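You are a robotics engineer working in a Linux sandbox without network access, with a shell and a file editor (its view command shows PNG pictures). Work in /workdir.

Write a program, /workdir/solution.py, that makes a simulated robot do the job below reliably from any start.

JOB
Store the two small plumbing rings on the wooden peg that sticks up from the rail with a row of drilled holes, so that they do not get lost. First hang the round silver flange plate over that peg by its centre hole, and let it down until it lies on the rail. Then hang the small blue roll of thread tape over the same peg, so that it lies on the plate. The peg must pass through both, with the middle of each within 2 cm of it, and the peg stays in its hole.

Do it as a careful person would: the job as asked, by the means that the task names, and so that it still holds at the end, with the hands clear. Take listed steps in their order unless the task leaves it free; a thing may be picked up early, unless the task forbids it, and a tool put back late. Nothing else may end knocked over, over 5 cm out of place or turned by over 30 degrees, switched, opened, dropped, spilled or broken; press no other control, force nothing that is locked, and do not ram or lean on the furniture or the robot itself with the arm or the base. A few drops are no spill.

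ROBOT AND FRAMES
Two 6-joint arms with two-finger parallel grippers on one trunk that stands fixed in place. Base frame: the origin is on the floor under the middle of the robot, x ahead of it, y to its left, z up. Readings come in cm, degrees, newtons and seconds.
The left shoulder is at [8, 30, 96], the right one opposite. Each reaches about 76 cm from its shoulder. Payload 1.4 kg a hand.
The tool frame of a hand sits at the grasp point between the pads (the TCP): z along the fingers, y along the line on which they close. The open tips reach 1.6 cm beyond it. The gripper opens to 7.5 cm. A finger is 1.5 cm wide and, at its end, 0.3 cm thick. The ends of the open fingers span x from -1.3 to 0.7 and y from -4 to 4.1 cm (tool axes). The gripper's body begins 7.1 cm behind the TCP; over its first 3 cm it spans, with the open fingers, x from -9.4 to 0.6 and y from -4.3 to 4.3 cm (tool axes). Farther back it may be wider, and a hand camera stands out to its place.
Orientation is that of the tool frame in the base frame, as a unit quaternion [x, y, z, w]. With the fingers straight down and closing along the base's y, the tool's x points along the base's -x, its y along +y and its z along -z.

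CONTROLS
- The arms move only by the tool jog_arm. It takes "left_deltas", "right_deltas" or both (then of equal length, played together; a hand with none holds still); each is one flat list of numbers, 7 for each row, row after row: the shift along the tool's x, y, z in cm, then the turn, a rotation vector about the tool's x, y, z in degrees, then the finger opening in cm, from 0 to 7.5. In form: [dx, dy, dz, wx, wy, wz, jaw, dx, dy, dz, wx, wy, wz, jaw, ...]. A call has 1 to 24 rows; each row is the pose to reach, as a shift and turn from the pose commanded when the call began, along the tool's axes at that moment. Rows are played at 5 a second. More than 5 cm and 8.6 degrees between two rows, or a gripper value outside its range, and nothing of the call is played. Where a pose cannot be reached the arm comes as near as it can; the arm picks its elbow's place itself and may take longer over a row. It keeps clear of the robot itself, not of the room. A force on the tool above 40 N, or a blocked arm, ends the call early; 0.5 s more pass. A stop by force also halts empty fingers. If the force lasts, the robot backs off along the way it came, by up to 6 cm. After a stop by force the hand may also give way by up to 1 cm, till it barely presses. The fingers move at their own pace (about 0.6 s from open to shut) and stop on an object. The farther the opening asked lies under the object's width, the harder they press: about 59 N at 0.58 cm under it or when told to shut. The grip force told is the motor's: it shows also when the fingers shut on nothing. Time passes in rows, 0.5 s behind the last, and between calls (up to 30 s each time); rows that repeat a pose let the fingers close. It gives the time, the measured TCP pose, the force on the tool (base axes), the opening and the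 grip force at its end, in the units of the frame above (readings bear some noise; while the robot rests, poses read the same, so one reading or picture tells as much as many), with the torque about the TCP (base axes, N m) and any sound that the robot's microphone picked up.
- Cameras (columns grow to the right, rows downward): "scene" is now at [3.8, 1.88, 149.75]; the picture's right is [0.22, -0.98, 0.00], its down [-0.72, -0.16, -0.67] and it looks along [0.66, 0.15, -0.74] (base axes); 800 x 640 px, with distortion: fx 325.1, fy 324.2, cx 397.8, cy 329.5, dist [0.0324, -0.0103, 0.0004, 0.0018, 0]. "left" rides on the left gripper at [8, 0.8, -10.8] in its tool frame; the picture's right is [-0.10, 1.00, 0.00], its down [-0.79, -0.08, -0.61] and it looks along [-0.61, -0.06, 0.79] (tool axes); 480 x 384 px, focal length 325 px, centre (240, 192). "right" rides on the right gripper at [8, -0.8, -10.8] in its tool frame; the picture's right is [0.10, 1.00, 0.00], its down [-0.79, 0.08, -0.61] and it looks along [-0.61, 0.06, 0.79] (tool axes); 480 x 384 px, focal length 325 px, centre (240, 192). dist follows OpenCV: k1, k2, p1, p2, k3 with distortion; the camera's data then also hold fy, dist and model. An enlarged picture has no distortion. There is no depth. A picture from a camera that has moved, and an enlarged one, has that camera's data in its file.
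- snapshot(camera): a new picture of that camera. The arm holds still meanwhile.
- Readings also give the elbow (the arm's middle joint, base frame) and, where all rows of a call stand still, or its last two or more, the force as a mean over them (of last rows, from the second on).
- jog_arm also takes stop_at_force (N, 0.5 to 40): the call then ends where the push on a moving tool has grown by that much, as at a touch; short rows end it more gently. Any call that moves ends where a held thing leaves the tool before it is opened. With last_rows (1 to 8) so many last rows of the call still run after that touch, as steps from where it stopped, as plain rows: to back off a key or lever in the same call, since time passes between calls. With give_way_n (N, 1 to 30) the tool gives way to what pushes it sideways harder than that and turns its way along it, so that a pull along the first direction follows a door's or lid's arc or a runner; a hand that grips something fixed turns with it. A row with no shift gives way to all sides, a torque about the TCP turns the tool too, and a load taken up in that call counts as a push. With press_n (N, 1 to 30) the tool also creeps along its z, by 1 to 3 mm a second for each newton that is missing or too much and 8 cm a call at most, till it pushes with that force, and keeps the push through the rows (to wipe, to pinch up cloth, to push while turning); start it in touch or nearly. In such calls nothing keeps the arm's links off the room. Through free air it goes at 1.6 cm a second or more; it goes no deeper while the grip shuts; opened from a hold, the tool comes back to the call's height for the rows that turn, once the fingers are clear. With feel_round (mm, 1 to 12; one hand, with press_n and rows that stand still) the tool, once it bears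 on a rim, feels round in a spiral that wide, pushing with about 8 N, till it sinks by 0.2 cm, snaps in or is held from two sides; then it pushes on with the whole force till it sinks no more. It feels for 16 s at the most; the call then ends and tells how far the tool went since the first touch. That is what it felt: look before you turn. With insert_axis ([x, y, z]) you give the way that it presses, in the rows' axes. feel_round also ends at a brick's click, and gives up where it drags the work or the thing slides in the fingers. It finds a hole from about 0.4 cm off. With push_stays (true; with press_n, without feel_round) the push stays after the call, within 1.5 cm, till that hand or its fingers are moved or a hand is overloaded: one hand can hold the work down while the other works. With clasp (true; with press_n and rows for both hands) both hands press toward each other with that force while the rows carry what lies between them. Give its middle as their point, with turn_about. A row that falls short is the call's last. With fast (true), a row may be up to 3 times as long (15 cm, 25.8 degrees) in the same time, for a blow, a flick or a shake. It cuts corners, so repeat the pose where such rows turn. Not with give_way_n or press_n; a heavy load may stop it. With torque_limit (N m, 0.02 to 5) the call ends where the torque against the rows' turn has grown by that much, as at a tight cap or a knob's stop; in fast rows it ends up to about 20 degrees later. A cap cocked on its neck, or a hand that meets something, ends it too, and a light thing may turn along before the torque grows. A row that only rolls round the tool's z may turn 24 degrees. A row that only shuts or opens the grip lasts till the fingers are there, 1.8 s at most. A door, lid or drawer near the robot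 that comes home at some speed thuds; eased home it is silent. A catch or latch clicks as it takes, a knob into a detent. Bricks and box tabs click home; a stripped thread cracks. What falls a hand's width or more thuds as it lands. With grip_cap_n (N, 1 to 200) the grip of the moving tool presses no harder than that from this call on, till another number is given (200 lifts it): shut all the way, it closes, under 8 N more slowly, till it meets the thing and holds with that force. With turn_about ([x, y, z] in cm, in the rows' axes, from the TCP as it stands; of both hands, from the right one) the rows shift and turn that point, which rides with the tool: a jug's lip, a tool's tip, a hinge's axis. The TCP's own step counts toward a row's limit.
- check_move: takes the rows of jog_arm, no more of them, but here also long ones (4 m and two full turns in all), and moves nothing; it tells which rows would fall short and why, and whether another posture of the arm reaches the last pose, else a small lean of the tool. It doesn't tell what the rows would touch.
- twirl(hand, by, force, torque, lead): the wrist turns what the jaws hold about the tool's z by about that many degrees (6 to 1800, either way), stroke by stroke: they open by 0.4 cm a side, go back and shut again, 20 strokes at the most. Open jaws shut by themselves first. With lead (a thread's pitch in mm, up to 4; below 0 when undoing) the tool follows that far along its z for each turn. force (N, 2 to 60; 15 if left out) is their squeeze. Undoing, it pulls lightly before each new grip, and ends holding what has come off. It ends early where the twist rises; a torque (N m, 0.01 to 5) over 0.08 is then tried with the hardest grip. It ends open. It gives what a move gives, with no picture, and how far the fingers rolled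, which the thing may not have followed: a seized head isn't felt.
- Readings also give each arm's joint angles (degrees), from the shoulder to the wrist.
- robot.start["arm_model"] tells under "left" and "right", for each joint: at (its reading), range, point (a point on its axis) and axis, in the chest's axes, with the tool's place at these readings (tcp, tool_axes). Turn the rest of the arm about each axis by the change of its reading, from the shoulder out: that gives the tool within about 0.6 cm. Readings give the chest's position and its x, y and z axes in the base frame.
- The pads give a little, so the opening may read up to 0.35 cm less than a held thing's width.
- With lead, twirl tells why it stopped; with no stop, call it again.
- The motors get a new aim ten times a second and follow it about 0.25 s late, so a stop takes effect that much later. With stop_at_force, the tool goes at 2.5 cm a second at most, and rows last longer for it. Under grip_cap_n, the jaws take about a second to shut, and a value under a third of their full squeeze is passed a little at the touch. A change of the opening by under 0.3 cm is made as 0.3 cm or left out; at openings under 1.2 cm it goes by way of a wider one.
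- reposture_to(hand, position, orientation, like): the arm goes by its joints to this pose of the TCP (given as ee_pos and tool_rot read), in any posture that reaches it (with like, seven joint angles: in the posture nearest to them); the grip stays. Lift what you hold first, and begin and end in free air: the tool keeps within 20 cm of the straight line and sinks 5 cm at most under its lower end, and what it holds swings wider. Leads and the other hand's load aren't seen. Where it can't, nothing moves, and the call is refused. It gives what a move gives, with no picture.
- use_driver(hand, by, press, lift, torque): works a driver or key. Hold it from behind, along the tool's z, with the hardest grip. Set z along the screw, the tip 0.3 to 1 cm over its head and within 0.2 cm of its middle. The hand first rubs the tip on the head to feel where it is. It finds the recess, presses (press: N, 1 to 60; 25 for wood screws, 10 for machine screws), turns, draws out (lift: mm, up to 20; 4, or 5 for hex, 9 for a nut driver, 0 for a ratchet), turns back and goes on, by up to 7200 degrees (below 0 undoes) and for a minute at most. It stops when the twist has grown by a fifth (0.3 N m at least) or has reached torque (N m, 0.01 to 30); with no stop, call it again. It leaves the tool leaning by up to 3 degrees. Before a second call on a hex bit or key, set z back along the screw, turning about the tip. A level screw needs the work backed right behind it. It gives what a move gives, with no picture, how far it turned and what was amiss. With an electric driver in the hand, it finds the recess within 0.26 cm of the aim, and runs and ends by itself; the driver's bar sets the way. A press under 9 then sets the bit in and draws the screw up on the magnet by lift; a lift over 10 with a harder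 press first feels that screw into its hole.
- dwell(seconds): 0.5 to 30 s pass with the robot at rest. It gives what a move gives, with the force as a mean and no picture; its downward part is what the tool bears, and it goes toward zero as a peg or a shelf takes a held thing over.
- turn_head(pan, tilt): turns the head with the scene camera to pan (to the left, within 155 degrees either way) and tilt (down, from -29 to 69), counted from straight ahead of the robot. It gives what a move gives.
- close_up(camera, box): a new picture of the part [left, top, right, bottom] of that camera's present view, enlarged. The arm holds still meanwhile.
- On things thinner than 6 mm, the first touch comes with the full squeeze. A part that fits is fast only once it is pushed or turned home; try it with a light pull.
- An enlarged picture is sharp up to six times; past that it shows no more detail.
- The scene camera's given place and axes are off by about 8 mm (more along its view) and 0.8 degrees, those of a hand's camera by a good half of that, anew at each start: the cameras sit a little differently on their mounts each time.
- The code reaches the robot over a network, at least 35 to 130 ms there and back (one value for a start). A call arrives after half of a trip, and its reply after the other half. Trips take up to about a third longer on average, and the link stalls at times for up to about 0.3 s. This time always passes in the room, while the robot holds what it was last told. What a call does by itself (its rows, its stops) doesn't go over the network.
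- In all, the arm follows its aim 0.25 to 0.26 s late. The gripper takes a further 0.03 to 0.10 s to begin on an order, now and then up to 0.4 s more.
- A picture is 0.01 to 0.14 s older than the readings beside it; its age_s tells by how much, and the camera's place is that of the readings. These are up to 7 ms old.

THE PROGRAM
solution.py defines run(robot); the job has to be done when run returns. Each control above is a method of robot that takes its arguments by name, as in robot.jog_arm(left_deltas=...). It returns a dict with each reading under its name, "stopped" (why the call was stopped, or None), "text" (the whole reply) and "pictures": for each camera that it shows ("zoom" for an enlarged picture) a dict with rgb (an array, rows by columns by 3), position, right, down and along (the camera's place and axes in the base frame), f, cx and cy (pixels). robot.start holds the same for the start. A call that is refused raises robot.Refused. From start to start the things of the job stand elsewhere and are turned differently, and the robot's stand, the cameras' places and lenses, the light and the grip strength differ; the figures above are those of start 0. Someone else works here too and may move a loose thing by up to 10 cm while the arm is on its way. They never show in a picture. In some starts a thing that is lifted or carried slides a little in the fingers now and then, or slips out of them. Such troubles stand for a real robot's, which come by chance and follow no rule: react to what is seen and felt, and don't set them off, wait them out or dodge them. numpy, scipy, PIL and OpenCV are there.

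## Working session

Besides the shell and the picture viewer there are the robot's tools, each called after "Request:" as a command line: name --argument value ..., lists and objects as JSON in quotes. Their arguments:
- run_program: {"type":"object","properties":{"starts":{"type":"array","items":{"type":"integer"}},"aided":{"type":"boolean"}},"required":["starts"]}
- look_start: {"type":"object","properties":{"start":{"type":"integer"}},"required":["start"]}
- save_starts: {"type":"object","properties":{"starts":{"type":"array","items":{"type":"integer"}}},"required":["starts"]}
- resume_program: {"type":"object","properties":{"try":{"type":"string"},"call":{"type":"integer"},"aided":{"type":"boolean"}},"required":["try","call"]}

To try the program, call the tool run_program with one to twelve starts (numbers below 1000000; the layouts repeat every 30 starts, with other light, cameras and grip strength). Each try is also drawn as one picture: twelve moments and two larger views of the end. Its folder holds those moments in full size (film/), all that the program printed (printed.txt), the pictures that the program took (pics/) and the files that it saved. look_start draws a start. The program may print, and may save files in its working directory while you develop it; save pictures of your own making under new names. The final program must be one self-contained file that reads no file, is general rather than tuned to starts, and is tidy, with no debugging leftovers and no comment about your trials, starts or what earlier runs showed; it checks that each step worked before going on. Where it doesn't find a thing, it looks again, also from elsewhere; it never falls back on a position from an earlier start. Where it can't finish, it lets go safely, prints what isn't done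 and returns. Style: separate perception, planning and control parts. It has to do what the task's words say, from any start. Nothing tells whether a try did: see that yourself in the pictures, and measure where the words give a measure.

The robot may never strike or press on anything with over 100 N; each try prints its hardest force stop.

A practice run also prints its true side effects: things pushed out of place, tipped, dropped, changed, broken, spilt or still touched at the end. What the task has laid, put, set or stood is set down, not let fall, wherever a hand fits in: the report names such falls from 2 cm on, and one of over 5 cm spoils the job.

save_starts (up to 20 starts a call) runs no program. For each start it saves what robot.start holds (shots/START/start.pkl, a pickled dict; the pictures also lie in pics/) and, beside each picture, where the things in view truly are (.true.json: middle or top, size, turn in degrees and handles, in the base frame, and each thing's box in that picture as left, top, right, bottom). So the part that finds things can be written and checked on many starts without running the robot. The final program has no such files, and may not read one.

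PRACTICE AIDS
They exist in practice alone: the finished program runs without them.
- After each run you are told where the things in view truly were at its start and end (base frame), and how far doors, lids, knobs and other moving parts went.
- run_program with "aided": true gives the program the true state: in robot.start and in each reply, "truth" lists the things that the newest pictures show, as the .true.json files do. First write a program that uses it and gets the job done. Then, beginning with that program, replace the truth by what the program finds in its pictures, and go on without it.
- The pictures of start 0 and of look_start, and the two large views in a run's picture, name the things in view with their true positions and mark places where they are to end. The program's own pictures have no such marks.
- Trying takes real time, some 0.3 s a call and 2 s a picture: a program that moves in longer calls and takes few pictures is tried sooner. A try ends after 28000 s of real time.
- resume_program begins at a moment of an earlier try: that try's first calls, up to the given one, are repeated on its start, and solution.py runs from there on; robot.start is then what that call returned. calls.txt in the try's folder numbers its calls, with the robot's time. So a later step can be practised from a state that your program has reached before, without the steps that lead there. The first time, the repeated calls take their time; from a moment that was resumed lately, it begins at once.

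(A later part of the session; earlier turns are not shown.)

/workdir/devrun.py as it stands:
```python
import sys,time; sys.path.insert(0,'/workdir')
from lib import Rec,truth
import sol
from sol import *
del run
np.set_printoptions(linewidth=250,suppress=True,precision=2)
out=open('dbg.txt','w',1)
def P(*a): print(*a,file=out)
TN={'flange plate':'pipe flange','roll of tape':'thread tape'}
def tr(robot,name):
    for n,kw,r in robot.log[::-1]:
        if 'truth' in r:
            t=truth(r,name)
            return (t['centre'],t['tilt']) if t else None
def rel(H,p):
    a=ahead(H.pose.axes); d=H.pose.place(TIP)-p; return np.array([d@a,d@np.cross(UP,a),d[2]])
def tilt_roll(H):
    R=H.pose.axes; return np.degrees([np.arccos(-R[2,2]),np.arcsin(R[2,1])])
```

View /tmp/m.png

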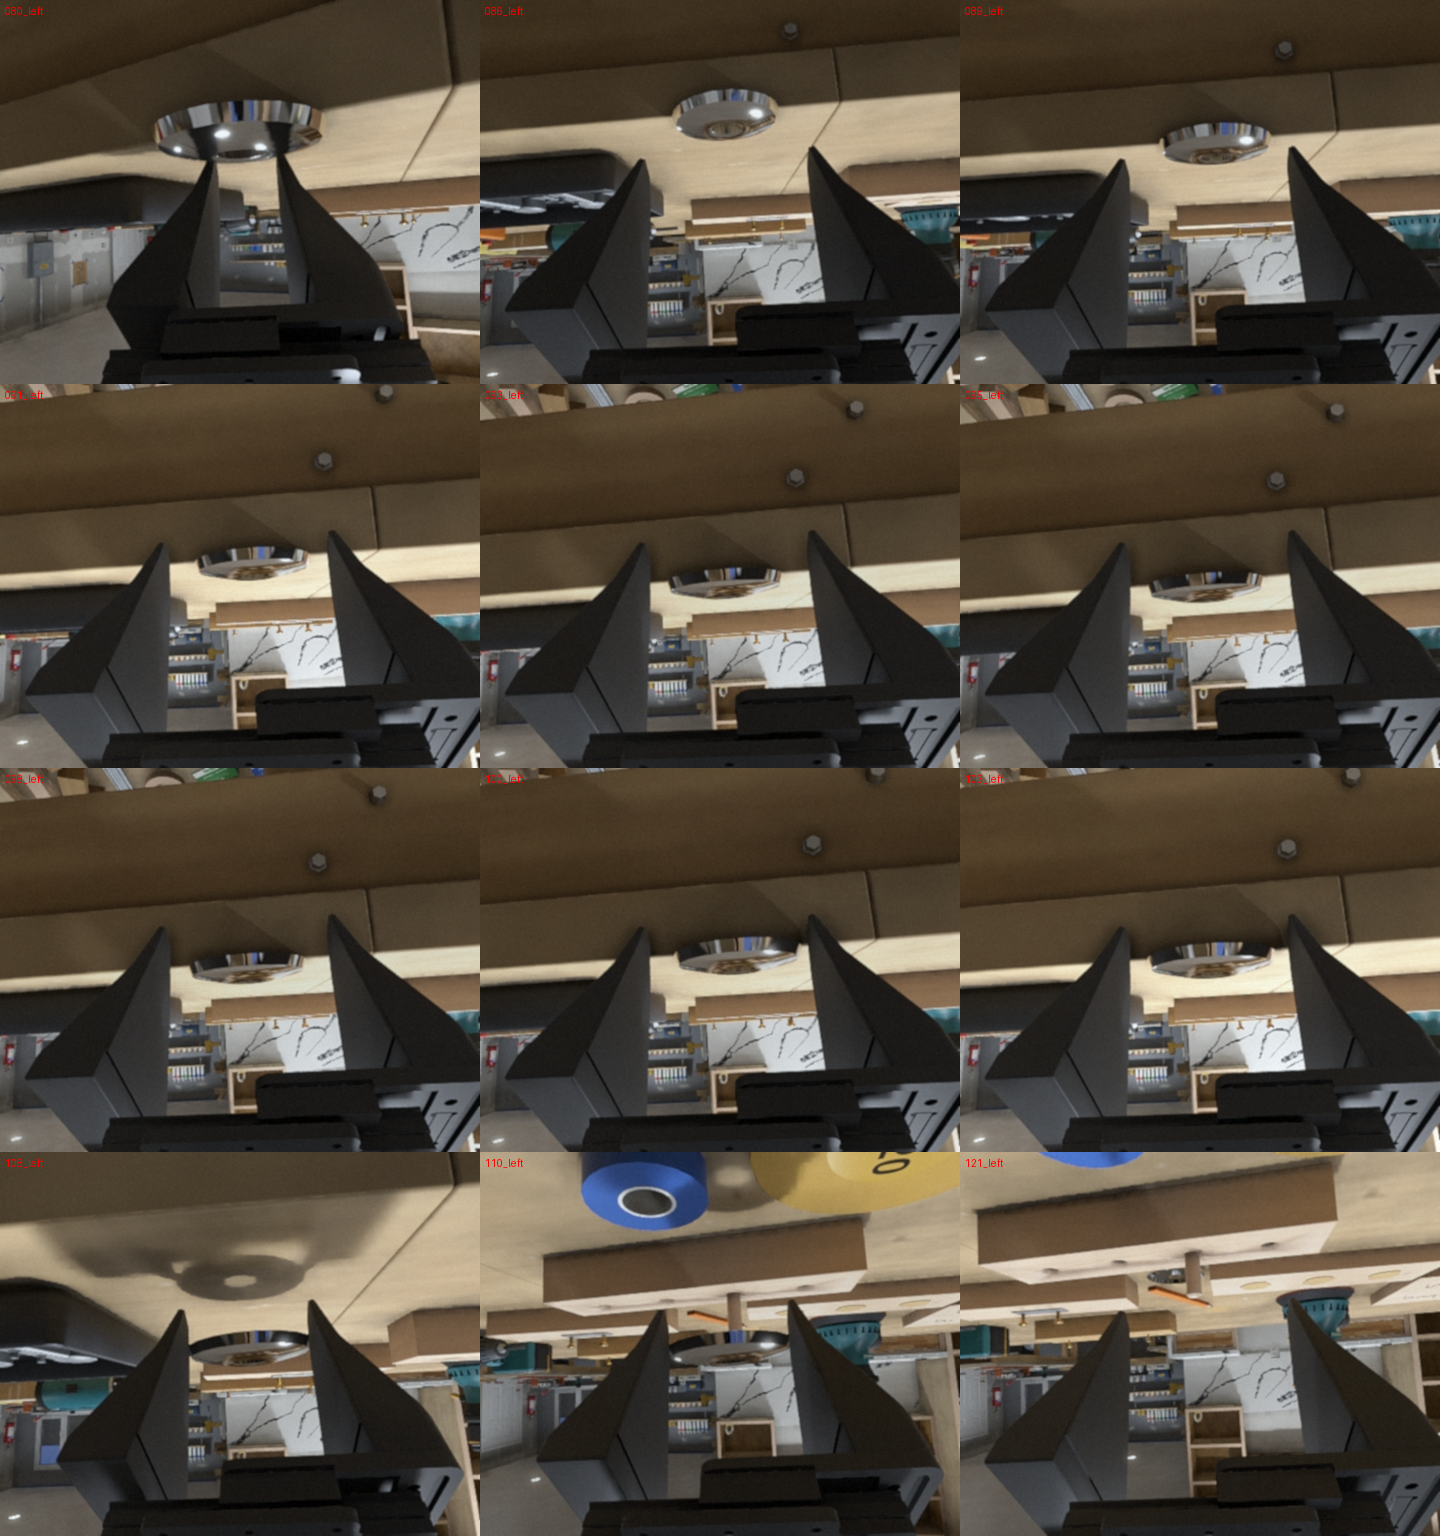

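```bash
cd /workdir && ls runs/066_start126 runs/066_start126/film; cat runs/066_start126/printed.txt; cat runs/066_start126/pics/110_left.json; echo; cat runs/066_start126/pics/108_left.json; echo; cat stub.py; sed -n 1,120p solution.py
```

```text
runs/066_start126:
calls.txt
film
film.png
pics
printed.txt
solution.py

runs/066_start126/film:
00_0s.png
01_17s.png
02_35s.png
03_53s.png
04_74s.png
05_95s.png
06_118s.png
07_139s.png
08_166s.png
09_201s.png
10_243s.png
11_307s.png
Setback: the flange plate is not where it was.
Setback: the flange plate is not between the fingers.
Setback: there is no room for the flange plate.
Setback: there is no room for the flange plate.
Setback: there is no room for the flange plate.
Setback: there is no room for the flange plate.
Setback: there is no room for the flange plate.
Not done: the flange plate is not on the peg.
Not done: the roll of tape is not on the peg.
{"position": [47.82, 26.12, 99.43], "right": [0.1507, 0.9857, 0.0754], "down": [0.054, -0.0843, 0.995], "along": [0.9871, -0.1459, -0.0659], "f": 325.0, "cx": 240.0, "cy": 192.0, "age_s": 0.085}
{"position": [44.4, -1.66, 95.88], "right": [0.0415, 0.9981, 0.045], "down": [0.1231, -0.0497, 0.9912], "along": [0.9915, -0.0356, -0.1249], "f": 325.0, "cx": 240.0, "cy": 192.0, "age_s": 0.101}
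import sys; sys.path.insert(0,'/workdir')
from devjob import *
def run(robot): drive(robot)
"""Hang the flange plate and then the roll of thread tape on the peg of the drilled rail.

Perception fits edge models of the rail, the rings and the fingers to the pictures. Planning picks hand
poses that are within reach and clear of the other things. Control steers by the hand's camera, checks each
step, and after a setback lets go safely and looks anew. Lengths are in cm, angles in degrees.
"""

import copy

import cv2
import numpy as np
from scipy.spatial import KDTree
from scipy.spatial.transform import Rotation
from scipy.stats import qmc


# --------------------------------------------------------------------------
# Geometry
# --------------------------------------------------------------------------

UP = np.array([0.0, 0.0, 1.0])


def unit(vectors):
    return vectors / np.maximum(np.linalg.norm(vectors, axis=-1, keepdims=True), 1e-9)


def turn(rotation_vector):
    """Rotation matrix of a rotation vector given in degrees."""
    return Rotation.from_rotvec(rotation_vector, degrees=True).as_matrix()


def turn_vector(matrix):
    return Rotation.from_matrix(matrix).as_rotvec(degrees=True)


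def turn_onto(source, target):
    """The smallest rotation that takes one unit vector onto another."""
    axis = np.cross(source, target)
    return turn(unit(axis) * np.degrees(np.arctan2(np.linalg.norm(axis), source @ target)))


class Pose:
    """A frame: its origin, and its axes as the columns of a matrix."""

    def __init__(self, origin, axes=None):
        self.origin = np.array(origin, float)
        self.axes = np.eye(3) if axes is None else np.array(axes, float)

    def __matmul__(self, other):
        return Pose(self.place(other.origin), self.axes @ other.axes)

    def place(self, points):
        return np.asarray(points) @ self.axes.T + self.origin

    def local(self, points):
        return (np.asarray(points) - self.origin) @ self.axes

    def inverse(self):
        return Pose(self.local(np.zeros(3)), self.axes.T)

    def shifted(self, shift):
        return Pose(self.origin + shift, self.axes)

    def moved(self, step):
        """The frame after a shift (cm) and a turn about its origin (degrees)."""
        return Pose(self.origin + step[:3], turn(step[3:]) @ self.axes)

    def step_to(self, other):
        return np.r_[other.origin - self.origin, turn_vector(other.axes @ self.axes.T)]

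    @property
    def lean(self):
        """Angle between the frame's z axis and the vertical."""
        return np.degrees(np.arccos(np.clip(self.axes[2, 2], -1, 1)))


def subdivide(start, poses, shift, angle):
    """A way from `start` through poses, in steps of at most that many cm and degrees."""
    way = []
    for last, pose in zip([start, *poses], poses):
        step = last.step_to(pose)
        count = int(np.ceil(max(np.linalg.norm(step[:3]) / shift, np.linalg.norm(step[3:]) / angle, 1)))
        way += [last.moved(step * (k + 1) / count) for k in range(count)]
    return way


# --------------------------------------------------------------------------
# Perception: shapes, each of which tells the edges that it shows to an eye
# --------------------------------------------------------------------------

def line_edge(start, end, spacing):
    start, end = np.array(start, float), np.array(end, float)
    count = max(2, round(np.linalg.norm(end - start) / spacing))
    shares = (np.arange(count)[:, None] + 0.5) / count
    return start + shares * (end - start), np.tile(unit(end - start), (count, 1))


def circle_edge(centre, radius, count):
    angles = np.arange(count) * 2 * np.pi / count
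    outward = np.column_stack([np.cos(angles), np.sin(angles), np.zeros(count)])
    return np.asarray(centre) + radius * outward, np.cross(UP, outward)


class Turned:
    """A convex body of revolution, given by (radius, height, sharp) corners from the bottom up."""

    def __init__(self, corners, spacing):
        self.corners = np.array([corner[:2] for corner in corners], float)
        self.sharp = [corner[2] for corner in corners]
        self.spacing = spacing
        self.radius, self.height = self.corners.max(axis=0)
        self.normals = unit(np.diff(self.corners, axis=0)[:, ::-1] * [1, -1])

    def edges(self, eye):
        return self._circles(eye) + self._flanks(eye)

    def _circles(self, eye):
        found = []
        for index, (radius, height) in enumerate(self.corners):
```

```bash
cd /workdir && sed -n 690,1130p solution.py
```

```text
def holding_at(point, axes, held):
    """The tool's pose that puts the middle of a held ring's underside at a point."""
    return Pose(point - axes @ held.origin, axes)


def pointing_at(hand, point, tilt):
    """The pose with the fingertips at a point, and the hand in line with its shoulder."""
    return tips_at(point, tool_axes(heading_of(point - hand.kinematics.shoulder), tilt))


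def least_tilt(hand, point):
    """The least tilt of the tool with which the fingertips reach a point with ease."""
    return next((tilt for tilt in range(30, 62, 2) if hand.reaches(pointing_at(hand, point, tilt), 38)), 62)


def camera_points():
    """Points on the outside of the hand's camera, in the tool's frame."""
    box = np.array(np.meshgrid(*[(-1.5, 0, 1.5)] * 3)).reshape(3, -1).T - [0, 0, 1]
    return box @ turn([0, -37.5, 0]).T + [8, 0, -10.8]


def hand_points(opening):
    """Points on the outside of the fingers, the gripper's body and the camera, in the tool's frame."""
    levels = [-7.1, -4.3, -2.9, -1.2, 0.2, 1.6]
    points = []
    for z in np.linspace(-7.1, 1.6, 14):
        far = np.interp(z, levels, [-9.4, -5.5, -4.5, -3.0, -1.8, -0.5])
        thickness = np.interp(z, levels, [2.5, 2.05, 1.45, 0.75, 0.45, 0.25])
        points += [(x, side * (opening / 2 + y), z)
                   for x in np.linspace(0.55, far, 4) for y in (0, thickness) for side in (-1, 1)]
    return np.vstack([points, camera_points()])


class Layout:
    """Where the things are, as the hands see them."""

    def __init__(self, rail, rail_pose, edge):
        self.rail, self.rail_pose, self.edge = rail, rail_pose, edge
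        self.rings = {}
        self.clutter = KDTree(np.empty((0, 3)))

    @property
    def peg(self):
        return self.rail_pose.place(self.rail.peg_foot)

    @property
    def bench_height(self):
        return self.peg[2] - Rail.HEIGHT

    @property
    def inward(self):
        return self.edge.axes[:, 0]

    def inset(self, point):
        """How far in from the bench's front edge a point lies."""
        return self.edge.local(point)[0]

    def note(self, ring, found):
        """Enter the shape and the pose of a ring that was found from afar, where a small lean cannot be told."""
        if found:
            ring.shape, pose = found
            self.rings[ring] = pose if pose.lean > 10 else Pose(pose.origin)

    def note_clutter(self, points):
        self.clutter = KDTree(flat(self.rail_pose.local(points)))

    def hulls(self):
        rings = [ring.hull(pose) for ring, pose in self.rings.items()]
        return [self.rail_pose.place(self.rail.corner_points()), *rings]

    def props(self):
        """The places at which a fallen ring may have come to lean on something."""
        sides = self.rail_pose.place([[0, side * 8, -Rail.HEIGHT] for side in (-1, 1)])
        return [pose.origin for pose in self.rings.values()] + [*sides, self.peg]

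    def shift(self, shift):
        """Move all of it, as when a hand sees one of its things a little off."""
        self.rail_pose, self.edge = self.rail_pose.shifted(shift), self.edge.shifted(shift)
        self.rings = {ring: pose.shifted(shift) for ring, pose in self.rings.items()}

    def seat(self, ring):
        return Pose(self.peg + ring.seat * UP)

    def lies_on_bench(self, ring):
        return self.rings[ring].lean < 10 and self.rings[ring].origin[2] < self.bench_height + 1.0

    def is_seated(self, ring, pose):
        offset = pose.origin - self.seat(ring).origin
        return np.hypot(*offset[:2]) < 1.0 and abs(offset[2]) < (0.4 if ring is ROLL else 1.0) and pose.lean < 10

    def clearance(self, points, ignored):
        """The distances from points to the nearest of the rail, the peg, the clutter and the rings but one."""
        def to_cylinder(shape, pose):
            local = pose.local(points)
            return np.maximum(np.linalg.norm(flat(local), axis=-1) - shape.radius, local[..., 2] - shape.height)
        local = self.rail_pose.local(points)
        gaps = [np.maximum(self.rail.low - local, local - self.rail.high).max(axis=-1),
                to_cylinder(PEG, Pose(self.peg)),
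                np.maximum(self.clutter.query(flat(local))[0], points[..., 2] - self.bench_height - 0.3)]
        gaps += [to_cylinder(ring.shape, pose) for ring, pose in self.rings.items() if ring is not ignored]
        return np.min(gaps, axis=0)

    def headroom(self, pose):
        """How high over the bench the hand's camera, which hangs below a flat hand, is in that pose of the tool."""
        return pose.place(camera_points())[:, 2].min() - self.bench_height

    def pinch_pose(self, point, gap, height):
        """The tool's pose before a point, with the fingers' front edges a gap short of the bench's edge."""
        back = self.inset(point) + FINGER_FRONT + gap
        return tips_at(point - back * self.inward + height * UP, tool_axes(heading_of(self.inward), PINCH_TILT))


def plan_approach(hand, layout, ring):
    """The tool's axes for going into the plate's hole or round a ring, clear of the rest; or None."""
    lying = layout.rings[ring]
    point = lying.place(GRASP_HEIGHT * UP)
    radial = heading_of(point - hand.kinematics.shoulder)
    if ring.shape is FLANGE:
        points, wanted = hand_points(0), SLIDE_TILT
    else:
        points, wanted = hand_points(ring.opening), least_tilt(hand, layout.peg + (PEG.height + 1.5) * UP)
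    options = []
    for offset in range(-45, 46, 5):
        for tilt in range(32, 51, 2):
            pose = tips_at(point, tool_axes(radial + offset, tilt, lying.axes[:, 2]))
            gap = layout.clearance(pose.place(points), ring).min()
            if gap > -0.2:
                cost = abs(offset) / 10 + abs(tilt - wanted) / 3 + 8 * abs(pose.axes[2, 1])
                cost += 4 * max(1.3 - gap, 0) + 10 * max(0.3 - gap, 0)
                options.append((cost, pose))
    for _, pose in sorted(options, key=lambda option: option[0]):
        if hand.reaches(pose, 40) and hand.reaches(pose.shifted(2 * UP), 33):
            return pose.axes
    return None


def crowding(layout, starts, ends):
    """How far, on average, other things come into the room that the plate needs on straight ways."""
    points = np.linspace(*np.broadcast_arrays(starts, ends), 20)
    points[..., 2] = layout.bench_height
    return np.maximum(FLANGE.radius + 1.0 - layout.clearance(points, PLATE), 0).mean(axis=0)


def rake_touch(opening):
    """How far beyond the plate's middle the fingertips are, when fingers that far apart touch its rim."""
    return np.sqrt(FLANGE.corners[2, 0] ** 2 - (opening / 2) ** 2) + 0.45


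def plan_rake(hand, layout, middle, margin=0):
    """The tool's axes with which a hand rakes the plate from there to where it can pinch it; or None.

    `margin` is how many degrees of the elbow's bend are to be kept in reserve.
    """
    square, points = heading_of(layout.inward), hand_points(RAKE_OPENING)
    radial = heading_of(middle - hand.kinematics.shoulder)
    for tilt in range(SLIDE_TILT, 45, 4):
        for offset in (0, 10, 20, 30):
            axes = tool_axes(square + np.sign(radial - square) * offset, tilt)
            pose = tips_at(middle + RAKE_BEYOND * ahead(axes), axes)
            slot = middle - (layout.inset(middle) - INSET) / (ahead(axes) @ layout.inward) * ahead(axes)
            if (crowding(layout, middle, slot) < 0.3 - margin / 25
                    and layout.clearance(pose.place(points), PLATE).min() > 0.6 + margin / 10
                    and hand.reaches(pose.shifted(UP), 38 + margin)
                    and hand.reaches(layout.pinch_pose(slot, -4.5, 3), 30 + margin)):
                return axes
    return None


def plan_tow(hand, raker, layout):
    """The points through which a hand tows the plate to where `raker` can go on with it; or None."""
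    def cost(starts, ends):
        return np.linalg.norm(ends - starts, axis=-1) * (1 + 6 * crowding(layout, starts, ends))

    start, inward, along = layout.rings[PLATE].origin, layout.inward, layout.edge.axes[:, 1]
    inset = layout.inset(start)
    detours = np.array([start + depth * inward + side * along for side in np.arange(-9, 9.1, 1.5)
                        for depth in np.arange(-9, 4.6, 1.5) if depth == side == 0 or inset + depth > SAFE_INSET])
    first_legs = cost(start, detours) + 1.0 * np.any(detours != start, axis=1)
    options = []
    for side in range(-20, 21):
        goal = start + side * along + (SAFE_INSET - inset) * inward
        costs = first_legs + cost(detours, goal)
        options.append((costs.min(), [point for point in (detours[costs.argmin()], goal) if np.any(point != start)]))
    for _, way in sorted(options, key=lambda option: option[0]):
        if (all(hand.reaches(pointing_at(hand, point, 46)) for point in way)
                and plan_rake(raker, layout, way[-1] + 0.7 * inward, margin=5) is not None):
            return way
    return None


def plan_retreat(hand, layout, held, lift):
    """How far the pinched plate, once lifted, can go straight in from the edge."""
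    points = np.vstack([hand_points(PLATE.width), PLATE.hull(held)])
    for way in range(4, 8):
        farther = hand.pose.shifted(lift * UP + (way + 1) * layout.inward)
        if layout.clearance(farther.place(points), PLATE).min() < 1 or not hand.reaches(farther, 27):
            return way
    return 8


def plan_holding(hand, layout, held, foot, height):
    """The tool's axes that let a held ring down on a point from that height, as level as can be; or None."""
    point = foot + height * UP
    level = turn_onto((hand.pose @ held).axes[:, 2], UP) @ hand.pose.axes
    level = turn((heading_of(point - hand.kinematics.shoulder) - heading_of(level[:, 2])) * UP) @ level
    wanted = min(54 - np.degrees(np.arccos(-level[2, 2])), 0)
    for pitch in sorted(range(-14, 19, 2), key=lambda pitch: abs(pitch - wanted)):
        high = holding_at(point, turn(pitch * np.cross(ahead(level), UP)) @ level, held)
        low = high.shifted((foot[2] - min(point[2], high.place(TIP)[2])) * UP)
        if abs(level[2, 1]) < 0.2 and layout.headroom(low) > 1.5 and hand.reaches(high, 38):
            return high.axes
    return None


def plan_spot(hands, layout, ring, lane=()):
    """A free spot near a ring's last place at which these hands can work on it, off the plate's lane; or None."""
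    def is_good(spot):
        poses = [pointing_at(hand, spot + GRASP_HEIGHT * UP, 46) for hand in hands]
        points = np.vstack([ring.hull(Pose(spot))] + [pose.place(hand_points(WIDE_OPEN)) for pose in poses])
        return (layout.inset(spot) > SAFE_INSET + 1 and layout.clearance(points, ring).min() > 1.3
                and all(np.linalg.norm(flat(point - spot)) > PLATE.width + 1.5 for point in lane)
                and all(hand.reaches(pose.shifted(2 * UP), 40) for hand, pose in zip(hands, poses)))

    below = np.r_[layout.rings[ring].origin[:2], layout.bench_height]
    shifts = sorted(([x, y, 0] for x in range(-16, 17) for y in range(-20, 21)), key=np.linalg.norm)
    return next((below + shift for shift in shifts if is_good(below + shift)), None)


def plan_making_way(hand, raker, layout):
    """A spot for the roll, if the plate rests on it or would push it on its way to the edge; otherwise None."""
    def lane_in(layout):
        way = [layout.rings[PLATE].origin, *(plan_tow(hand, raker, layout) or [])]
        way.append(way[-1] - layout.inset(way[-1]) * layout.inward)
        return np.vstack([np.linspace(start, end, 12) for start, end in zip(way, way[1:])])

    plate, roll = layout.rings[PLATE], layout.rings[ROLL]
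    rests = not layout.lies_on_bench(PLATE) and np.linalg.norm(plate.origin - roll.origin) < PLATE.width
    if rests or np.linalg.norm(flat(lane_in(layout) - roll.origin), axis=1).min() < PLATE.width - 1.2:
        cleared = copy.copy(layout)
        cleared.rings = {PLATE: plate}
        return plan_spot([raker], layout, ROLL, lane_in(cleared))
    return None


def plan_carry(hand, layout, goal, ring=None, held=None):
    """Poses from where the hand is to a goal: up first, but no higher than the things on the way need."""
    start, points = hand.pose, hand_points(hand.reading("opening"))
    if ring:
        points = np.vstack([points, ring.hull(held)])
    for lift in np.arange(1.5, 12, 0.5):
        raised = start.shifted(lift * UP)
        over = goal.shifted(max(raised.origin[2] - goal.origin[2], 0) * UP)
        way = [raised.moved(raised.step_to(over) * share) for share in np.linspace(0, 1, 25)]
        gaps = [layout.clearance(pose.place(points), ring).min() for pose in way]
        if min(gaps) > min(2.0, gaps[-1] - 0.1) and raised.place(TIP)[2] > layout.bench_height + 2.5:
            break
    return raised, over, goal


# --------------------------------------------------------------------------
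# Control: the arm
# --------------------------------------------------------------------------

class Kinematics:
    """The arm's six moving joints, from the model that the robot tells."""

    ELBOW = 2

    def __init__(self, start, hand):
        model, chest = start["arm_model"][hand], Pose(start["chest position"], np.transpose(start["chest axes"]))
        limits = np.array(model["range"], float)
        self.moving = limits[:, 1] > limits[:, 0]
        self.limits = limits[self.moving] + [3, -3]
        self.rest = np.array(model["at"], float)[self.moving]
        self.points = chest.place(np.array(model["point"])[self.moving])
        self.axes = unit(np.array(model["axis"])[self.moving]) @ chest.axes.T
        self.tool = chest @ Pose(model["tcp"], Rotation.from_matrix(np.transpose(model["tool_axes"])).as_matrix())
        self.shoulder = self.points[0]

    def forward(self, angles):
        """The tool's pose, and its step for one degree of each joint."""
        link, lines = Pose(np.zeros(3)), []
        for point, axis, angle in zip(self.points, self.axes, angles - self.rest):
            lines.append((link.place(point), link.axes @ axis))
            rotation = turn(axis * angle)
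            link = link @ Pose(point - rotation @ point, rotation)
        tool = link @ self.tool
        columns = [np.r_[np.radians(np.cross(axis, tool.origin - point)), axis] for point, axis in lines]
        return tool, np.column_stack(columns)

    def solve(self, pose):
        """Joint angles for a pose, or None if it is out of reach."""
        angles = self.rest.copy()
        for _ in range(40):
            tool, jacobian = self.forward(angles)
            step = tool.step_to(pose)
            if np.abs(step).max() < 0.01:
                return angles
            change = np.linalg.solve(jacobian.T @ jacobian + 1e-5 * np.eye(6), jacobian.T @ step)
            angles = np.clip(angles + change / max(1, np.abs(change).max() / 15), *self.limits.T)
            angles[self.ELBOW] = max(angles[self.ELBOW], 18)
        return None

    def reaches(self, pose, bend):
        """Whether the arm gets there with its elbow still bent by that many degrees."""
        angles = self.solve(pose)
        return angles is not None and angles[self.ELBOW] >= bend

    def within_reach(self, pose):
        """The pose, drawn in toward the shoulder or else tilted away from it as far as is needed."""
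        inward = unit(flat(self.shoulder - pose.origin))
        for distance in np.arange(0, 12, 0.25):
            for tilt in (0, 4 * distance):
                eased = pose.moved(np.r_[distance * inward, tilt * np.cross(UP, inward)])
                if self.reaches(eased, 26):
                    return eased
        return pose


class Hand:
    """An arm with its gripper and camera.

    Its poses are the readings, turned by `skew`: the sag of the arm, as told by
    things of known orientation that the camera has seen.
    """

    def __init__(self, robot, name):
        self.robot, self.name = robot, name
        self.kinematics = Kinematics(robot.start, name)
        self.reply = robot.start
        self.skew = np.eye(3)
        self.home = self.command = self.read_pose
        self.jaw = WIDE_OPEN
        self.calibrated = False
        self.mount = self.home.inverse() @ camera_pose(robot.start["pictures"][name])

    def reading(self, what):
        return self.reply[f"{self.name}_{what}"]

    @property
    def read_pose(self):
        return Pose(self.reading("ee_pos"), Rotation.from_quat(self.reading("tool_rot")).as_matrix())

    @property
    def pose(self):
        read = self.read_pose
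        return Pose(read.origin, self.skew @ read.axes)

    @property
    def lag(self):
        """How far the tool lies from its command; shifting the command by this takes the strain off the arm."""
        return self.read_pose.origin - self.command.origin

    def as_read(self, pose):
        return Pose(pose.origin, self.skew.T @ pose.axes)

    def reaches(self, pose, bend=36):
        return self.kinematics.reaches(self.as_read(pose), bend)

    # ---- seeing

    def _picture(self):
        return self.robot.snapshot(camera=self.name)["pictures"][self.name]

    def look(self):
        """A new picture, with the fingers masked out."""
        fingers = [self.pose.place(outline) for outline in Fingers(self.reading("opening")).outlines]
        return View(self._picture(), self.pose @ self.mount).without(*fingers, margin=1)

    def calibrate(self):
        """Find where the camera truly sits, from the outline of the fingers."""
        fit = find_fingers(View(self._picture(), self.mount), self.reading("opening"))
        if fit:
            self.mount, self.calibrated = fit.inverse() @ self.mount, True

    def align(self, view, seen, true_axes):
        """Correct the skew, and the view, by a thing whose axes are known; give its pose after the correction."""
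        sag = turn_vector(true_axes @ seen.axes.T @ self.skew)
        if np.linalg.norm(sag) > 10:
            return seen
        self.skew = turn(sag)
        relative, view.camera = view.camera.inverse() @ seen, self.pose @ self.mount
        return view.camera @ relative

    # ---- moving

    def _play(self, commands, **options):
        while commands:
            rows = []
            for command in commands[:24]:
                relative = self.command.inverse() @ command
                rows += [*relative.origin, *turn_vector(relative.axes), self.jaw]
            self.reply = self.robot.jog_arm(**{f"{self.name}_deltas": [float(n) for n in rows]}, **options)
            self.command, commands = commands[:24][-1], commands[24:]
            if self.reply["stopped"] or "out of reach" in self.reply["text"]:
                self.command = self.read_pose
                return False
        return True

    def _follow(self, commands, pace):
        rows = [self.kinematics.within_reach(row) for row in subdivide(self.command, commands, pace, 5)]
        rows = subdivide(self.command, rows, 4.5, 8)
        return self._play(rows + 2 * rows[-1:])

    def travel(self, *poses, pace=2.0):
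        """Go through poses in free air, to within the centimetre or so by which the joints lag."""
        return self._follow([self.as_read(pose) for pose in poses], pace)

    def nudge(self, pose, pace=0.4):
        """Make a short move, keeping the lag that the joints have now."""
        return self._follow([self.command.moved(self.read_pose.step_to(self.as_read(pose)))], pace)

    def push(self, *shifts):
        """Take the command through these shifts from where it is, whatever the fingers touch."""
        return self._follow([self.command.shifted(shift) for shift in shifts], 0.5)

    def rise(self, height):
        """Go straight up, beyond what it takes to stop pressing down."""
        return self.push((height + max(self.lag[2], 0)) * UP)

    def grip(self, opening, force=200):
        """Move the fingers. Under strain the robot may give up the command's turn meanwhile, but not its place."""
        self.jaw, origin = opening, self.command.origin
        self._play([self.command] * 3, grip_cap_n=force)
        if not self.reply["stopped"]:
            self.command = Pose(origin, self.command.axes)


# --------------------------------------------------------------------------
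# Control: the job
# --------------------------------------------------------------------------

GRIP_FORCE = 20
MAX_SETBACKS = 14
MAX_REPEATS = 5  # of one and the same setback


class Setback(Exception):
    """A step did not work; the hand is to let go safely and look again."""
```

```bash
cd /workdir && sed -n 1130,1380p solution.py; cat devjob.py
```

```text
class Job:
    def __init__(self, robot):
        self.head = Head(robot)
        self.left, self.right = Hand(robot, "left"), Hand(robot, "right")
        self.hand = self.left
        self.layout = None
        self.stored = []              # the rings last seen in their places on the peg
        self.ring = self.held = None  # the ring in the fingers, and its pose in the tool's frame
        self.depth = PINCH_DEPTH
        self.pulling = False          # whether the fingertips may be down in or behind the plate

    # ---- getting about

    def go(self, goal, pace=3.0):
        way = plan_carry(self.hand, self.layout, goal, self.ring, self.held) if self.layout else [goal]
        self.hand.travel(*way, pace=pace)

    def park(self):
        rest = Pose(self.hand.home.origin + [3, 0, 12], tool_axes(0, 25))
        if np.linalg.norm(self.hand.pose.origin - rest.origin) > 3:
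            self.go(rest)

    def use(self, hand):
        if hand is not self.hand:
            self.park()
            self.hand = hand
            self.park()
        if not hand.calibrated:
            hand.calibrate()

    # ---- looking

    def overlook(self):
        """The layout as the scene camera shows it, or None."""
        view = self.head.look(WORK_AREA[0], 45)
        found = search_rail(view, self.head.look, self.layout and (self.layout.rail, self.layout.rail_pose))
        edge = found and find_edge(view, found[1].origin - Rail.HEIGHT * UP, np.arange(4, 30, 0.1), 25)
        if edge is None:
            return None
        layout = Layout(found[0], upright(found[1]), edge)
        for ring in reversed(RINGS):
            layout.note(ring, search_ring(view, ring, layout.bench_height, layout.props(), self.head.look))
        layout.note_clutter(find_clutter(view.without(*layout.hulls(), margin=6), edge))
        return layout

    def survey(self):
        """Find the things with the scene camera, turning the head if need be, and check them with the hand's."""
        self.park()
        self.use(self.left)
        layout = self.overlook()
        for pan in (-20, 20):
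            if layout and all(ring in layout.rings or ring in self.stored for ring in RINGS):
                break
            self.head.face(WORK_AREA[0], pan)
            layout = self.overlook() or layout
        if layout is None:
            raise Setback("the rail with the peg is not to be seen")
        self.layout = layout
        self.inspect()
        for count, ring in enumerate(RINGS, 1):
            if ring not in self.stored and ring in layout.rings and layout.is_seated(ring, layout.rings[ring]):
                self.stored = list(RINGS[:count])

    def search_by_hand(self, ring):
        """Look for a ring with the hand's camera, from several places over the bench's edge."""
        layout = self.layout
        for side in (-8, -20, 6):
            point = layout.peg + side * layout.edge.axes[:, 1] - (layout.inset(layout.peg) + 3) * layout.inward
            self.go(pointing_at(self.hand, point + 8 * UP, 25))
            layout.note(ring, search_ring(self.hand.look(), ring, layout.bench_height, layout.props()))
            if ring in layout.rings:
                return
        raise Setback(f"the {ring.name} is not to be seen")

    def see_rail(self, view, shift, lean):
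        layout = self.layout
        bare = view.without(*[ring.hull(layout.seat(ring)) for ring in self.stored])
        seen = find_rail(bare, layout.rail, layout.rail_pose, shift, lean)
        seen = seen or find_rail(bare, layout.rail, layout.rail_pose, 2.2, 4.5)
        if seen is None:
            raise Setback("the rail is not where it was")
        seen = self.hand.align(view, seen, layout.rail_pose.axes)
        layout.shift(seen.place(layout.rail.peg_foot) - layout.peg)

    def inspect(self):
        """Look at the peg from close by, and note which rings lie on it; the roll's height tells of the plate."""
        hand, layout = self.hand, self.layout
        pose = pointing_at(hand, layout.peg + (PEG.height + 2) * UP, 47)
        self.go(pose.shifted(-7 * ahead(pose.axes)))
        view = hand.look()
        self.see_rail(view, 1.5, 2.5)
        self.stored = []
        for count, ring in reversed(list(enumerate(RINGS, 1))):
            seen = find_ring(view, ring, layout.seat(ring), 0.4, 1.5)
            if seen is not None and layout.is_seated(ring, seen):
                self.stored = list(RINGS[:count])
                layout.rings.update({ring: layout.seat(ring) for ring in self.stored})
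                return

    def see_lying(self, ring, anew=False):
        """Find a ring near where it was; give the view, with the ring masked out."""
        layout, view, expected = self.layout, self.hand.look(), self.layout.rings[ring]
        grazing = view.steepness(expected) < GRAZING
        if anew:
            seen = find_ring(view, ring, expected, 1.5, 2)
        else:
            seen = track_ring(view, ring, expected, *((0.4, 0.5) if grazing else (0.6, 1.2)))
        seen = seen or find_ring(view, ring, expected, 1.5, 12)
        if seen is None:
            raise Setback(f"the {ring.name} is not where it was")
        if seen.lean < 7:
            seen = upright(seen) if grazing else self.hand.align(view, seen, upright(seen).axes)
        if not self.pulling and np.linalg.norm(seen.origin - expected.origin) < 2.5:
            layout.shift(seen.origin - expected.origin)
        layout.rings[ring] = seen
        return view.without(ring.hull(seen))

    def see_inset(self, view, play):
        """How far the plate's middle lies from the bench's edge, which is sought within some cm of where it was."""
        layout, middle = self.layout, self.layout.rings[PLATE].origin
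        edge = find_edge(view, middle, layout.inset(middle) + np.arange(-play, play, 0.04), 12)
        if edge is None:
            raise Setback("the bench's edge is not where it was")
        layout.edge = edge
        return layout.inset(middle)

    def tip_offset(self, ring):
        """Where the fingertips are, counted from the middle of a lying ring's underside."""
        return self.layout.rings[ring].local(self.hand.pose.place(TIP))

    def holds(self, ring):
        return self.hand.reading("gripper_force") > GRIP_FORCE / 3 and self.hand.reading("opening") < ring.width + 0.15

    def see_held(self):
        """Find how the ring sits in the fingers now; give the view, with the ring masked out."""
        ring, hand = self.ring, self.hand
        if not self.holds(ring):
            raise Setback(f"the {ring.name} is not between the fingers")
        view = hand.look()
        seen = find_held(view, ring, hand.pose @ self.held, hand.pose.axes[:, 1])
        if seen is None:
            raise Setback(f"the {ring.name} is not to be seen between the fingers")
        self.held = hand.pose.inverse() @ seen
        return view.without(ring.hull(seen))

    def see_over_peg(self, shift=0.4, lean=1.0):
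        """Where the held ring is, counted from the foot of the peg."""
        self.see_rail(self.see_held(), shift, lean)
        return self.hand.pose.place(self.held.origin) - self.layout.peg

    # ---- coming down on a ring

    def hand_for(self, ring):
        """The left hand, unless the right one gets at a ring with far more ease."""
        left, right = (least_tilt(hand, self.layout.rings[ring].origin + UP) for hand in (self.left, self.right))
        if left <= max(right, 44) and plan_approach(self.left, self.layout, ring) is not None:
            return self.left
        return self.right

    def come_down(self, ring, opening, plan, stages, beyond=0.0):
        """Bring the fingertips over a ring, or some way beyond its middle, through (height, play) stages.

        `plan` gives the tool's axes for that, or None. The axes that were used are returned.
        """
        def aim(height):
            return self.layout.rings[ring].place(height * UP) + beyond * ahead(axes)

        hand, axes = self.hand, plan()
        if axes is None:
            raise Setback(f"there is no way to the {ring.name}")
        hand.grip(opening, GRIP_FORCE)
        self.go(tips_at(aim(4.5) - 2 * ahead(axes), axes))
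        self.see_lying(ring, anew=True)
        better = plan()
        axes = axes if better is None else better
        for height, play in stages:
            for _ in range(4):
                hand.nudge(tips_at(aim(height), axes))
                self.see_lying(ring)
                miss = (hand.pose.place(TIP) - aim(height)) @ self.layout.rings[ring].axes
                if np.linalg.norm(flat(miss)) < play and miss[2] < play + 0.3:
                    break
        if np.linalg.norm(flat(miss)) > 0.7 or miss[2] > 0.7:
            raise Setback(f"the fingers do not get to the {ring.name}")
        return axes

    # ---- sliding the plate to the edge

    def press_down(self):
        """Press the fingertips lightly on what the plate lies on."""
        self.pulling = True
        normal = self.layout.rings[PLATE].axes[:, 2]
        self.hand.push(-(self.tip_offset(PLATE)[2] + 0.7) * normal)
        return self.see_lying(PLATE)

    def pull(self, shift, axes, slack=0.0):
        """Move the fingertips by a level shift, and the plate by what exceeds the slack; give the view from there."""
        hand, layout = self.hand, self.layout
        before, sink = hand.pose.place(TIP), max(self.tip_offset(PLATE)[2] - 0.3, 0)
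        hand.nudge(tips_at(before + flat(shift) - 2 * sink * UP, axes), pace=0.5)
        moved = flat(hand.pose.place(TIP) - before)
        layout.rings[PLATE] = layout.rings[PLATE].shifted(max(np.linalg.norm(moved) - slack, 0) * unit(moved))
        return self.see_lying(PLATE)

    def slacken(self):
        """Take the strain of the pull off the arm, and lift the fingers."""
        lag, inward = self.hand.lag, self.layout.inward
        self.hand.push(flat(lag) + 0.6 * inward, lag + 0.8 * inward + 3.5 * UP)
        self.pulling = False

    def tow_plate(self):
        """Put the shut fingertips into the plate's hole, and tow it to where it can be raked."""
        self.use(self.hand_for(PLATE))
        hand, layout = self.hand, self.layout
        self.come_down(PLATE, 0, lambda: plan_approach(hand, layout, PLATE), [(2.4, 0.4), (1.3, 0.25)], -0.25)
        way = plan_tow(hand, self.left, layout)
        if way is None:
            raise Setback(f"there is no way to the bench's edge for the {PLATE.name}")
        self.press_down()
        for point in way:
            axes = pointing_at(hand, point, max(SLIDE_TILT, least_tilt(hand, point))).axes
            for _ in range(4):
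                self.pull(point - layout.rings[PLATE].origin, axes)
                offset = self.tip_offset(PLATE)
                if np.linalg.norm(flat(offset)) > 1.0 or offset[2] > 0.8:
                    raise Setback(f"the fingers are not in the hole of the {PLATE.name}")
                if np.linalg.norm(flat(point - layout.rings[PLATE].origin)) < 0.8:
                    break
        self.slacken()

    def rake_plate(self):
        """Put the fingertips down behind the plate, and draw it out till it juts out.

        The arm moves by jerks, so the last millimetres are left to the fingers, which wedge it out as they close.
        """
        self.use(self.left)
        hand, layout = self.hand, self.layout
        axes = self.come_down(PLATE, RAKE_OPENING, lambda: plan_rake(hand, layout, layout.rings[PLATE].origin),
                              [(1.5, 0.4)], RAKE_BEYOND)
        view, play = self.press_down(), 2.0
        for _ in range(30):
            inset = layout.inset(layout.rings[PLATE].origin)
            if inset < SAFE_INSET + 0.5:
                inset, play = self.see_inset(view, play), 0.8
            if inset < INSET:
                break
            beyond = np.linalg.norm(flat(self.tip_offset(PLATE)))
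            slack = beyond - rake_touch(hand.jaw)
            if slack < -0.8:
                raise Setback(f"the fingers have slid over the {PLATE.name}")
from devrun import *
import traceback
class J(Job):
    def __init__(s,robot): Job.__init__(s,robot); s.R=robot; s.V=True; s.e0=tr(robot,'pipe flange'); s.e0=s.e0 and s.e0[0][0]-7.6
    def st(s): H=s.hand; return f"{H.name[0]} t{H.reply['time']:.0f} tr{tilt_roll(H).round(0)} op{H.reading('opening')} {H.reading('gripper_force')}N el{H.reading('joint angles')[3]:.0f}"
    def tt(s): 
        o=[]
        for n in TN.values():
            t=tr(s.R,n); o.append(f"{t[0]}{t[1] or ''}" if t else '-')
        return ' '.join(o)
    def survey(s):
        s.R.tag='survey'; Job.survey(s); L=s.layout; P('survey',[(p.origin.round(1),round(p.lean),round(float(L.inset(p.origin)),1)) for p in L.rings.values()],'FLIPPED' if PLATE.shape is not FLANGE else '',len(s.stored),s.tt())
    def come_down(s,ring,*a):
        s.R.tag='down'; n=len(s.R.log)
        try: return Job.come_down(s,ring,*a)
        finally: P(' down',ring.name[:4],(len(s.R.log)-n)//2,rel(s.hand,s.layout.rings[ring].origin),s.st())
    def press_down(s):
        try: return Job.press_down(s)
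        finally: P(' press',rel(s.hand,s.layout.rings[PLATE].origin),s.hand.reading('wrist_force'))
    def pull(s,shift,axes,slack=0):
        s.R.tag='tow'
        try: return Job.pull(s,shift,axes,slack)
        finally: s.V and P('  pull',shift[:2],rel(s.hand,s.layout.rings[PLATE].origin),s.hand.reading('wrist_force'),tr(s.R,'pipe flange'))
    def see_inset(s,*a):
        i=Job.see_inset(s,*a); t=tr(s.R,'pipe flange'); P('   inset %.2f'%i,'true',t and s.e0 and round(t[0][0]-s.e0,1),'head %.1f'%heading_of(s.layout.inward),'w %.1f'%s.hand.jaw); return i
    def see_lying(s,ring,*a,**k):
        v=Job.see_lying(s,ring,*a,**k)
        if s.V and s.R.tag=='pinch': P('  pinch',rel(s.hand,s.layout.rings[ring].origin),s.hand.reading('wrist_force'))
        return v
    def pinch_plate(s):
        s.R.tag='pinch'; Job.pinch_plate(s); P('pinched',rel(s.hand,s.hand.pose.place(s.held.origin)),s.st(),s.tt())
    def release(s):
        H=s.hand; P(' release',s.ring.name[:4],'room %.2f'%s.room_below(s.layout.seat(s.ring).origin[2],s.ring.shape.corner_points()),'lag',H.lag,'lean %.0f'%((H.pose@s.held).lean),s.tt()); Job.release(s)
    def grasp(s,ring):
        Job.grasp(s,ring); P('grasped',rel(s.hand,s.hand.pose.place(s.held.origin)),s.st(),s.tt())
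    def put_down(s,p):
        s.R.tag='put'; Job.put_down(s,p); P('put',p.round(1),s.st(),s.tt())
    def see_over_peg(s,*a):
        s.R.tag='hang'
        o=Job.see_over_peg(s,*a); t=tr(s.R,TN[s.ring.name]); g=tr(s.R,'joining peg')
        if s.V: P('  both',o,'true',t and g and np.array(t[0])-g[0]+[0,0,.3-s.ring.shape.height/2],t and t[1],'lean %.0f'%((s.hand.pose@s.held).lean),s.st())
        return o
    def inspect(s,*a):
        s.R.tag='inspect'; Job.inspect(s,*a); 
        if s.stored: P('inspect',len(s.stored),s.tt())
def drive(robot,cls=J,rounds=6):
    robot=Rec(robot)
    try:
        j=cls(robot)
        for k in range(rounds):
            try: j.work(); break
            except Setback as e:
                P('SETBACK',e,j.st(),j.tt()); j.let_go()
        j.park(); P('END',j.st(),j.tt())
    finally: robot.save()
def resume(robot,run,call,rounds=6):
    import pickle
    log=pickle.load(open(f'/workdir/runs/{run}/log.pkl','rb'))
    now=robot.start; robot=Rec(robot); robot.start=log[0][2]
    try:
        j=J(robot)
        for H in (j.left,j.right): H.reply=now; H.command=H.read_pose
        for k in range(rounds):
            try: j.work(); break
            except Setback as e:
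                P('SETBACK',e,j.st(),j.tt()); j.let_go()
        j.park(); P('END',j.st(),j.tt())
    finally: robot.save()
```

```bash
cd /workdir && cat > solution.py <<'E'
def run(robot):
    s = robot.start
    for k in ('time','stopped','left_ee_pos','left_tool_rot','left_wrist_force','left_opening','left_gripper_force','left_joint angles'):
        print(k, s.get(k))
    print(s.get('text','')[:300])
    r = robot.snapshot(camera='left')
    print([ (t['name'], t.get('middle'), {k:v for k,v in t.items() if k not in ('name','middle','box','size')}) for t in r['truth'] if 'flange' in t['name']])
E
```

```text
(no output)
```

Request:
resume_program --try "066_start126" --call 90 --aided true

```text
start 126: the program ran to its end; ended at 158 s after 1 calls; force stops 0; side effects: flange tipped; flange was dropped, not set down; picture: runs/067_start126/film.png
truly, at the start (base frame, cm): pipe flange middle [60.0, 5.0, 90.5], turned 0.0 degrees; fitter's bench top top [98.0, 5.0, 90.0], turned 90.0 degrees; thread tape middle [60.2, 21.2, 90.7], turned -46.0 degrees; sanding disc middle [60.5, 32.0, 90.1], turned 0.0 degrees; cabinet knob middle [62.3, -32.0, 91.7], turned 65.0 degrees; hardware tray middle [66.0, -25.0, 91.5], turned 90.0 degrees; cabinet knob middle [66.8, -32.4, 91.7], turned 93.0 degrees; cup hinge middle [67.4, -25.4, 91.1], turned -171.0 degrees; wood glue bottle middle [63.0, 47.0, 98.4], turned 60.0 degrees; shelf pin middle [64.3, -12.4, 90.8], turned -163.0 degrees; cup hinge middle [67.5, -17.3, 91.1], turned -177.0 degrees; cabinet knob middle [70.8, -32.3, 91.7], turned 95.0 degrees; joining peg middle [70.0, 23.5, 93.7], turned 0.0 degrees; dowelled rail middle [70.0, 21.0, 91.7], turned 90.0 degrees; cabinet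 knob middle [71.2, -36.8, 91.7], turned 110.0 degrees; shelf pin middle [68.3, -12.5, 90.8], turned -171.0 degrees
truly, at the end (base frame, cm): pipe flange middle [83.1, 19.6, 90.5], turned 156.0 degrees; fitter's bench top top [98.0, 5.0, 90.0], turned 90.0 degrees; thread tape middle [60.2, 21.2, 90.7], turned -46.0 degrees; joining peg middle [70.0, 23.5, 93.7], turned 0.0 degrees; dowelled rail middle [70.0, 21.0, 91.7], turned 90.0 degrees; sanding disc middle [60.5, 32.0, 90.1], turned 0.0 degrees; cabinet knob middle [62.3, -32.0, 91.7], turned 65.0 degrees; cabinet knob middle [61.7, -36.8, 91.7], turned 70.0 degrees; filled rail middle [87.0, 35.0, 90.9], turned 86.0 degrees; wood glue bottle middle [63.0, 47.0, 98.4], turned 60.0 degrees; hinge stile screw middle [84.2, 5.1, 94.5], slid to 0.0 (shut 0.0, open 1.4); hardware tray middle [66.0, -25.0, 91.5], turned 90.0 degrees; cabinet knob middle [66.8, -32.4, 91.7], turned 93.0 degrees; cabinet knob middle [66.4, -37.1, 91.7], turned 84.0 degrees; cup hinge middle [67.4, -25.4, 91.1], turned -171.0 degrees; hinge stile middle [84.0, 3.0, 91.6], turned 84.0 degrees
truly, parts that move: hinge stile screw slides from 0 (shut) to 14 (open) mm: 0 at the start, 0 to 0 on the way, 0 at the end
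time 157.5
stopped stopped in row 9 (left hand): the held thing left the tool; the commanded pose is now the measured one
left_ee_pos [67.73, 23.63, 99.27]
left_tool_rot [0.045, 0.911, -0.008, 0.411]
left_wrist_force [2.6, 0.0, 1.1]
left_opening 4.74
left_gripper_force 0.1
left_joint angles [6.4, 50.8, 0.0, 39.7, 41.0, 91.9, 0.0]
time: 157.5
left_ee_pos: [67.73, 23.63, 99.27]
left_tool_rot: [0.045, 0.911, -0.008, 0.411]
left_wrist_force: [2.6, 0.0, 1.1]
left_mean force: [-3.02, 0.48, -0.82]
left_ft_torque: [0.01, 0.02, 0.03]
left_opening: 4.74
left_gripper_force: 0.1
left_joint angles: [6.4, 50.8, 0.0, 39.7, 41.0, 91.9, 0.0]
[('pipe flange', None, {'centre': [83.1, 19.6, 90.5], 'yaw': 156.0, 'tilt': 180, 'foot_top_z': [90.0, 90.9]})]
```

```bash
cd /workdir && cp cand_v2b.py solution.py; ls runs | tail -3
```

```text
066_start128
066_start129
067_start126
```

```bash
cd /workdir && cmp solution.py cand_v2b.py && grep -n "^PEG\|^FLANGE\|^TAPE\|^UPTURNED\|^WORK_AREA\|^GRASP_HEIGHT\|^PINCH\|^FIRM\|^SLIDE_TILT\|^SAFE_INSET\|^INSET\|^MAX_INSET" solution.py
```

```text
206:FLANGE = Turned([(0.86, 0, True), (3.05, 0, True), (2.865, 0.51, True), (2.04, 0.735, False),
208:UPTURNED_FLANGE = Dish([(1.19, 0, False), (2.865, 0.345, True), (3.05, 0.855, True), (0.86, 0.855, True)], 0.2)
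209:TAPE = Turned([(1.08, 0, True), (1.23, 0, True), (2.69, 0, True), (2.69, 1.5, True),
211:PEG = Turned([(0.48, 0, True), (0.48, 2.7, True), (0.395, 2.82, True), (0, 2.82, False)], 0.2)
466:WORK_AREA = (np.array([62.0, 8.0, 90.0]), (20, 36))
647:INSET = 1.06         # of the plate's middle from the edge, with which it still lies firm
648:MAX_INSET = 1.2      # farther in, the fingers would squeeze the plate away
649:SAFE_INSET = 3.2     # farther out, towing would tip the plate
650:SLIDE_TILT = 36      # of the tool, which lets the hand's camera see the plate well
654:PINCH_TILT = 43      # of the tool, which sets the front edges of the fingers upright
656:PINCH_DEPTH = 1.5    # of the fingertips below the plate, so that these edges and not the corners meet it
657:FIRM_DEPTH = 2.1     # the same for a plate that has slipped before
658:GRASP_HEIGHT = 0.45  # of the fingertips over the underside of a ring that is taken where it lies
```

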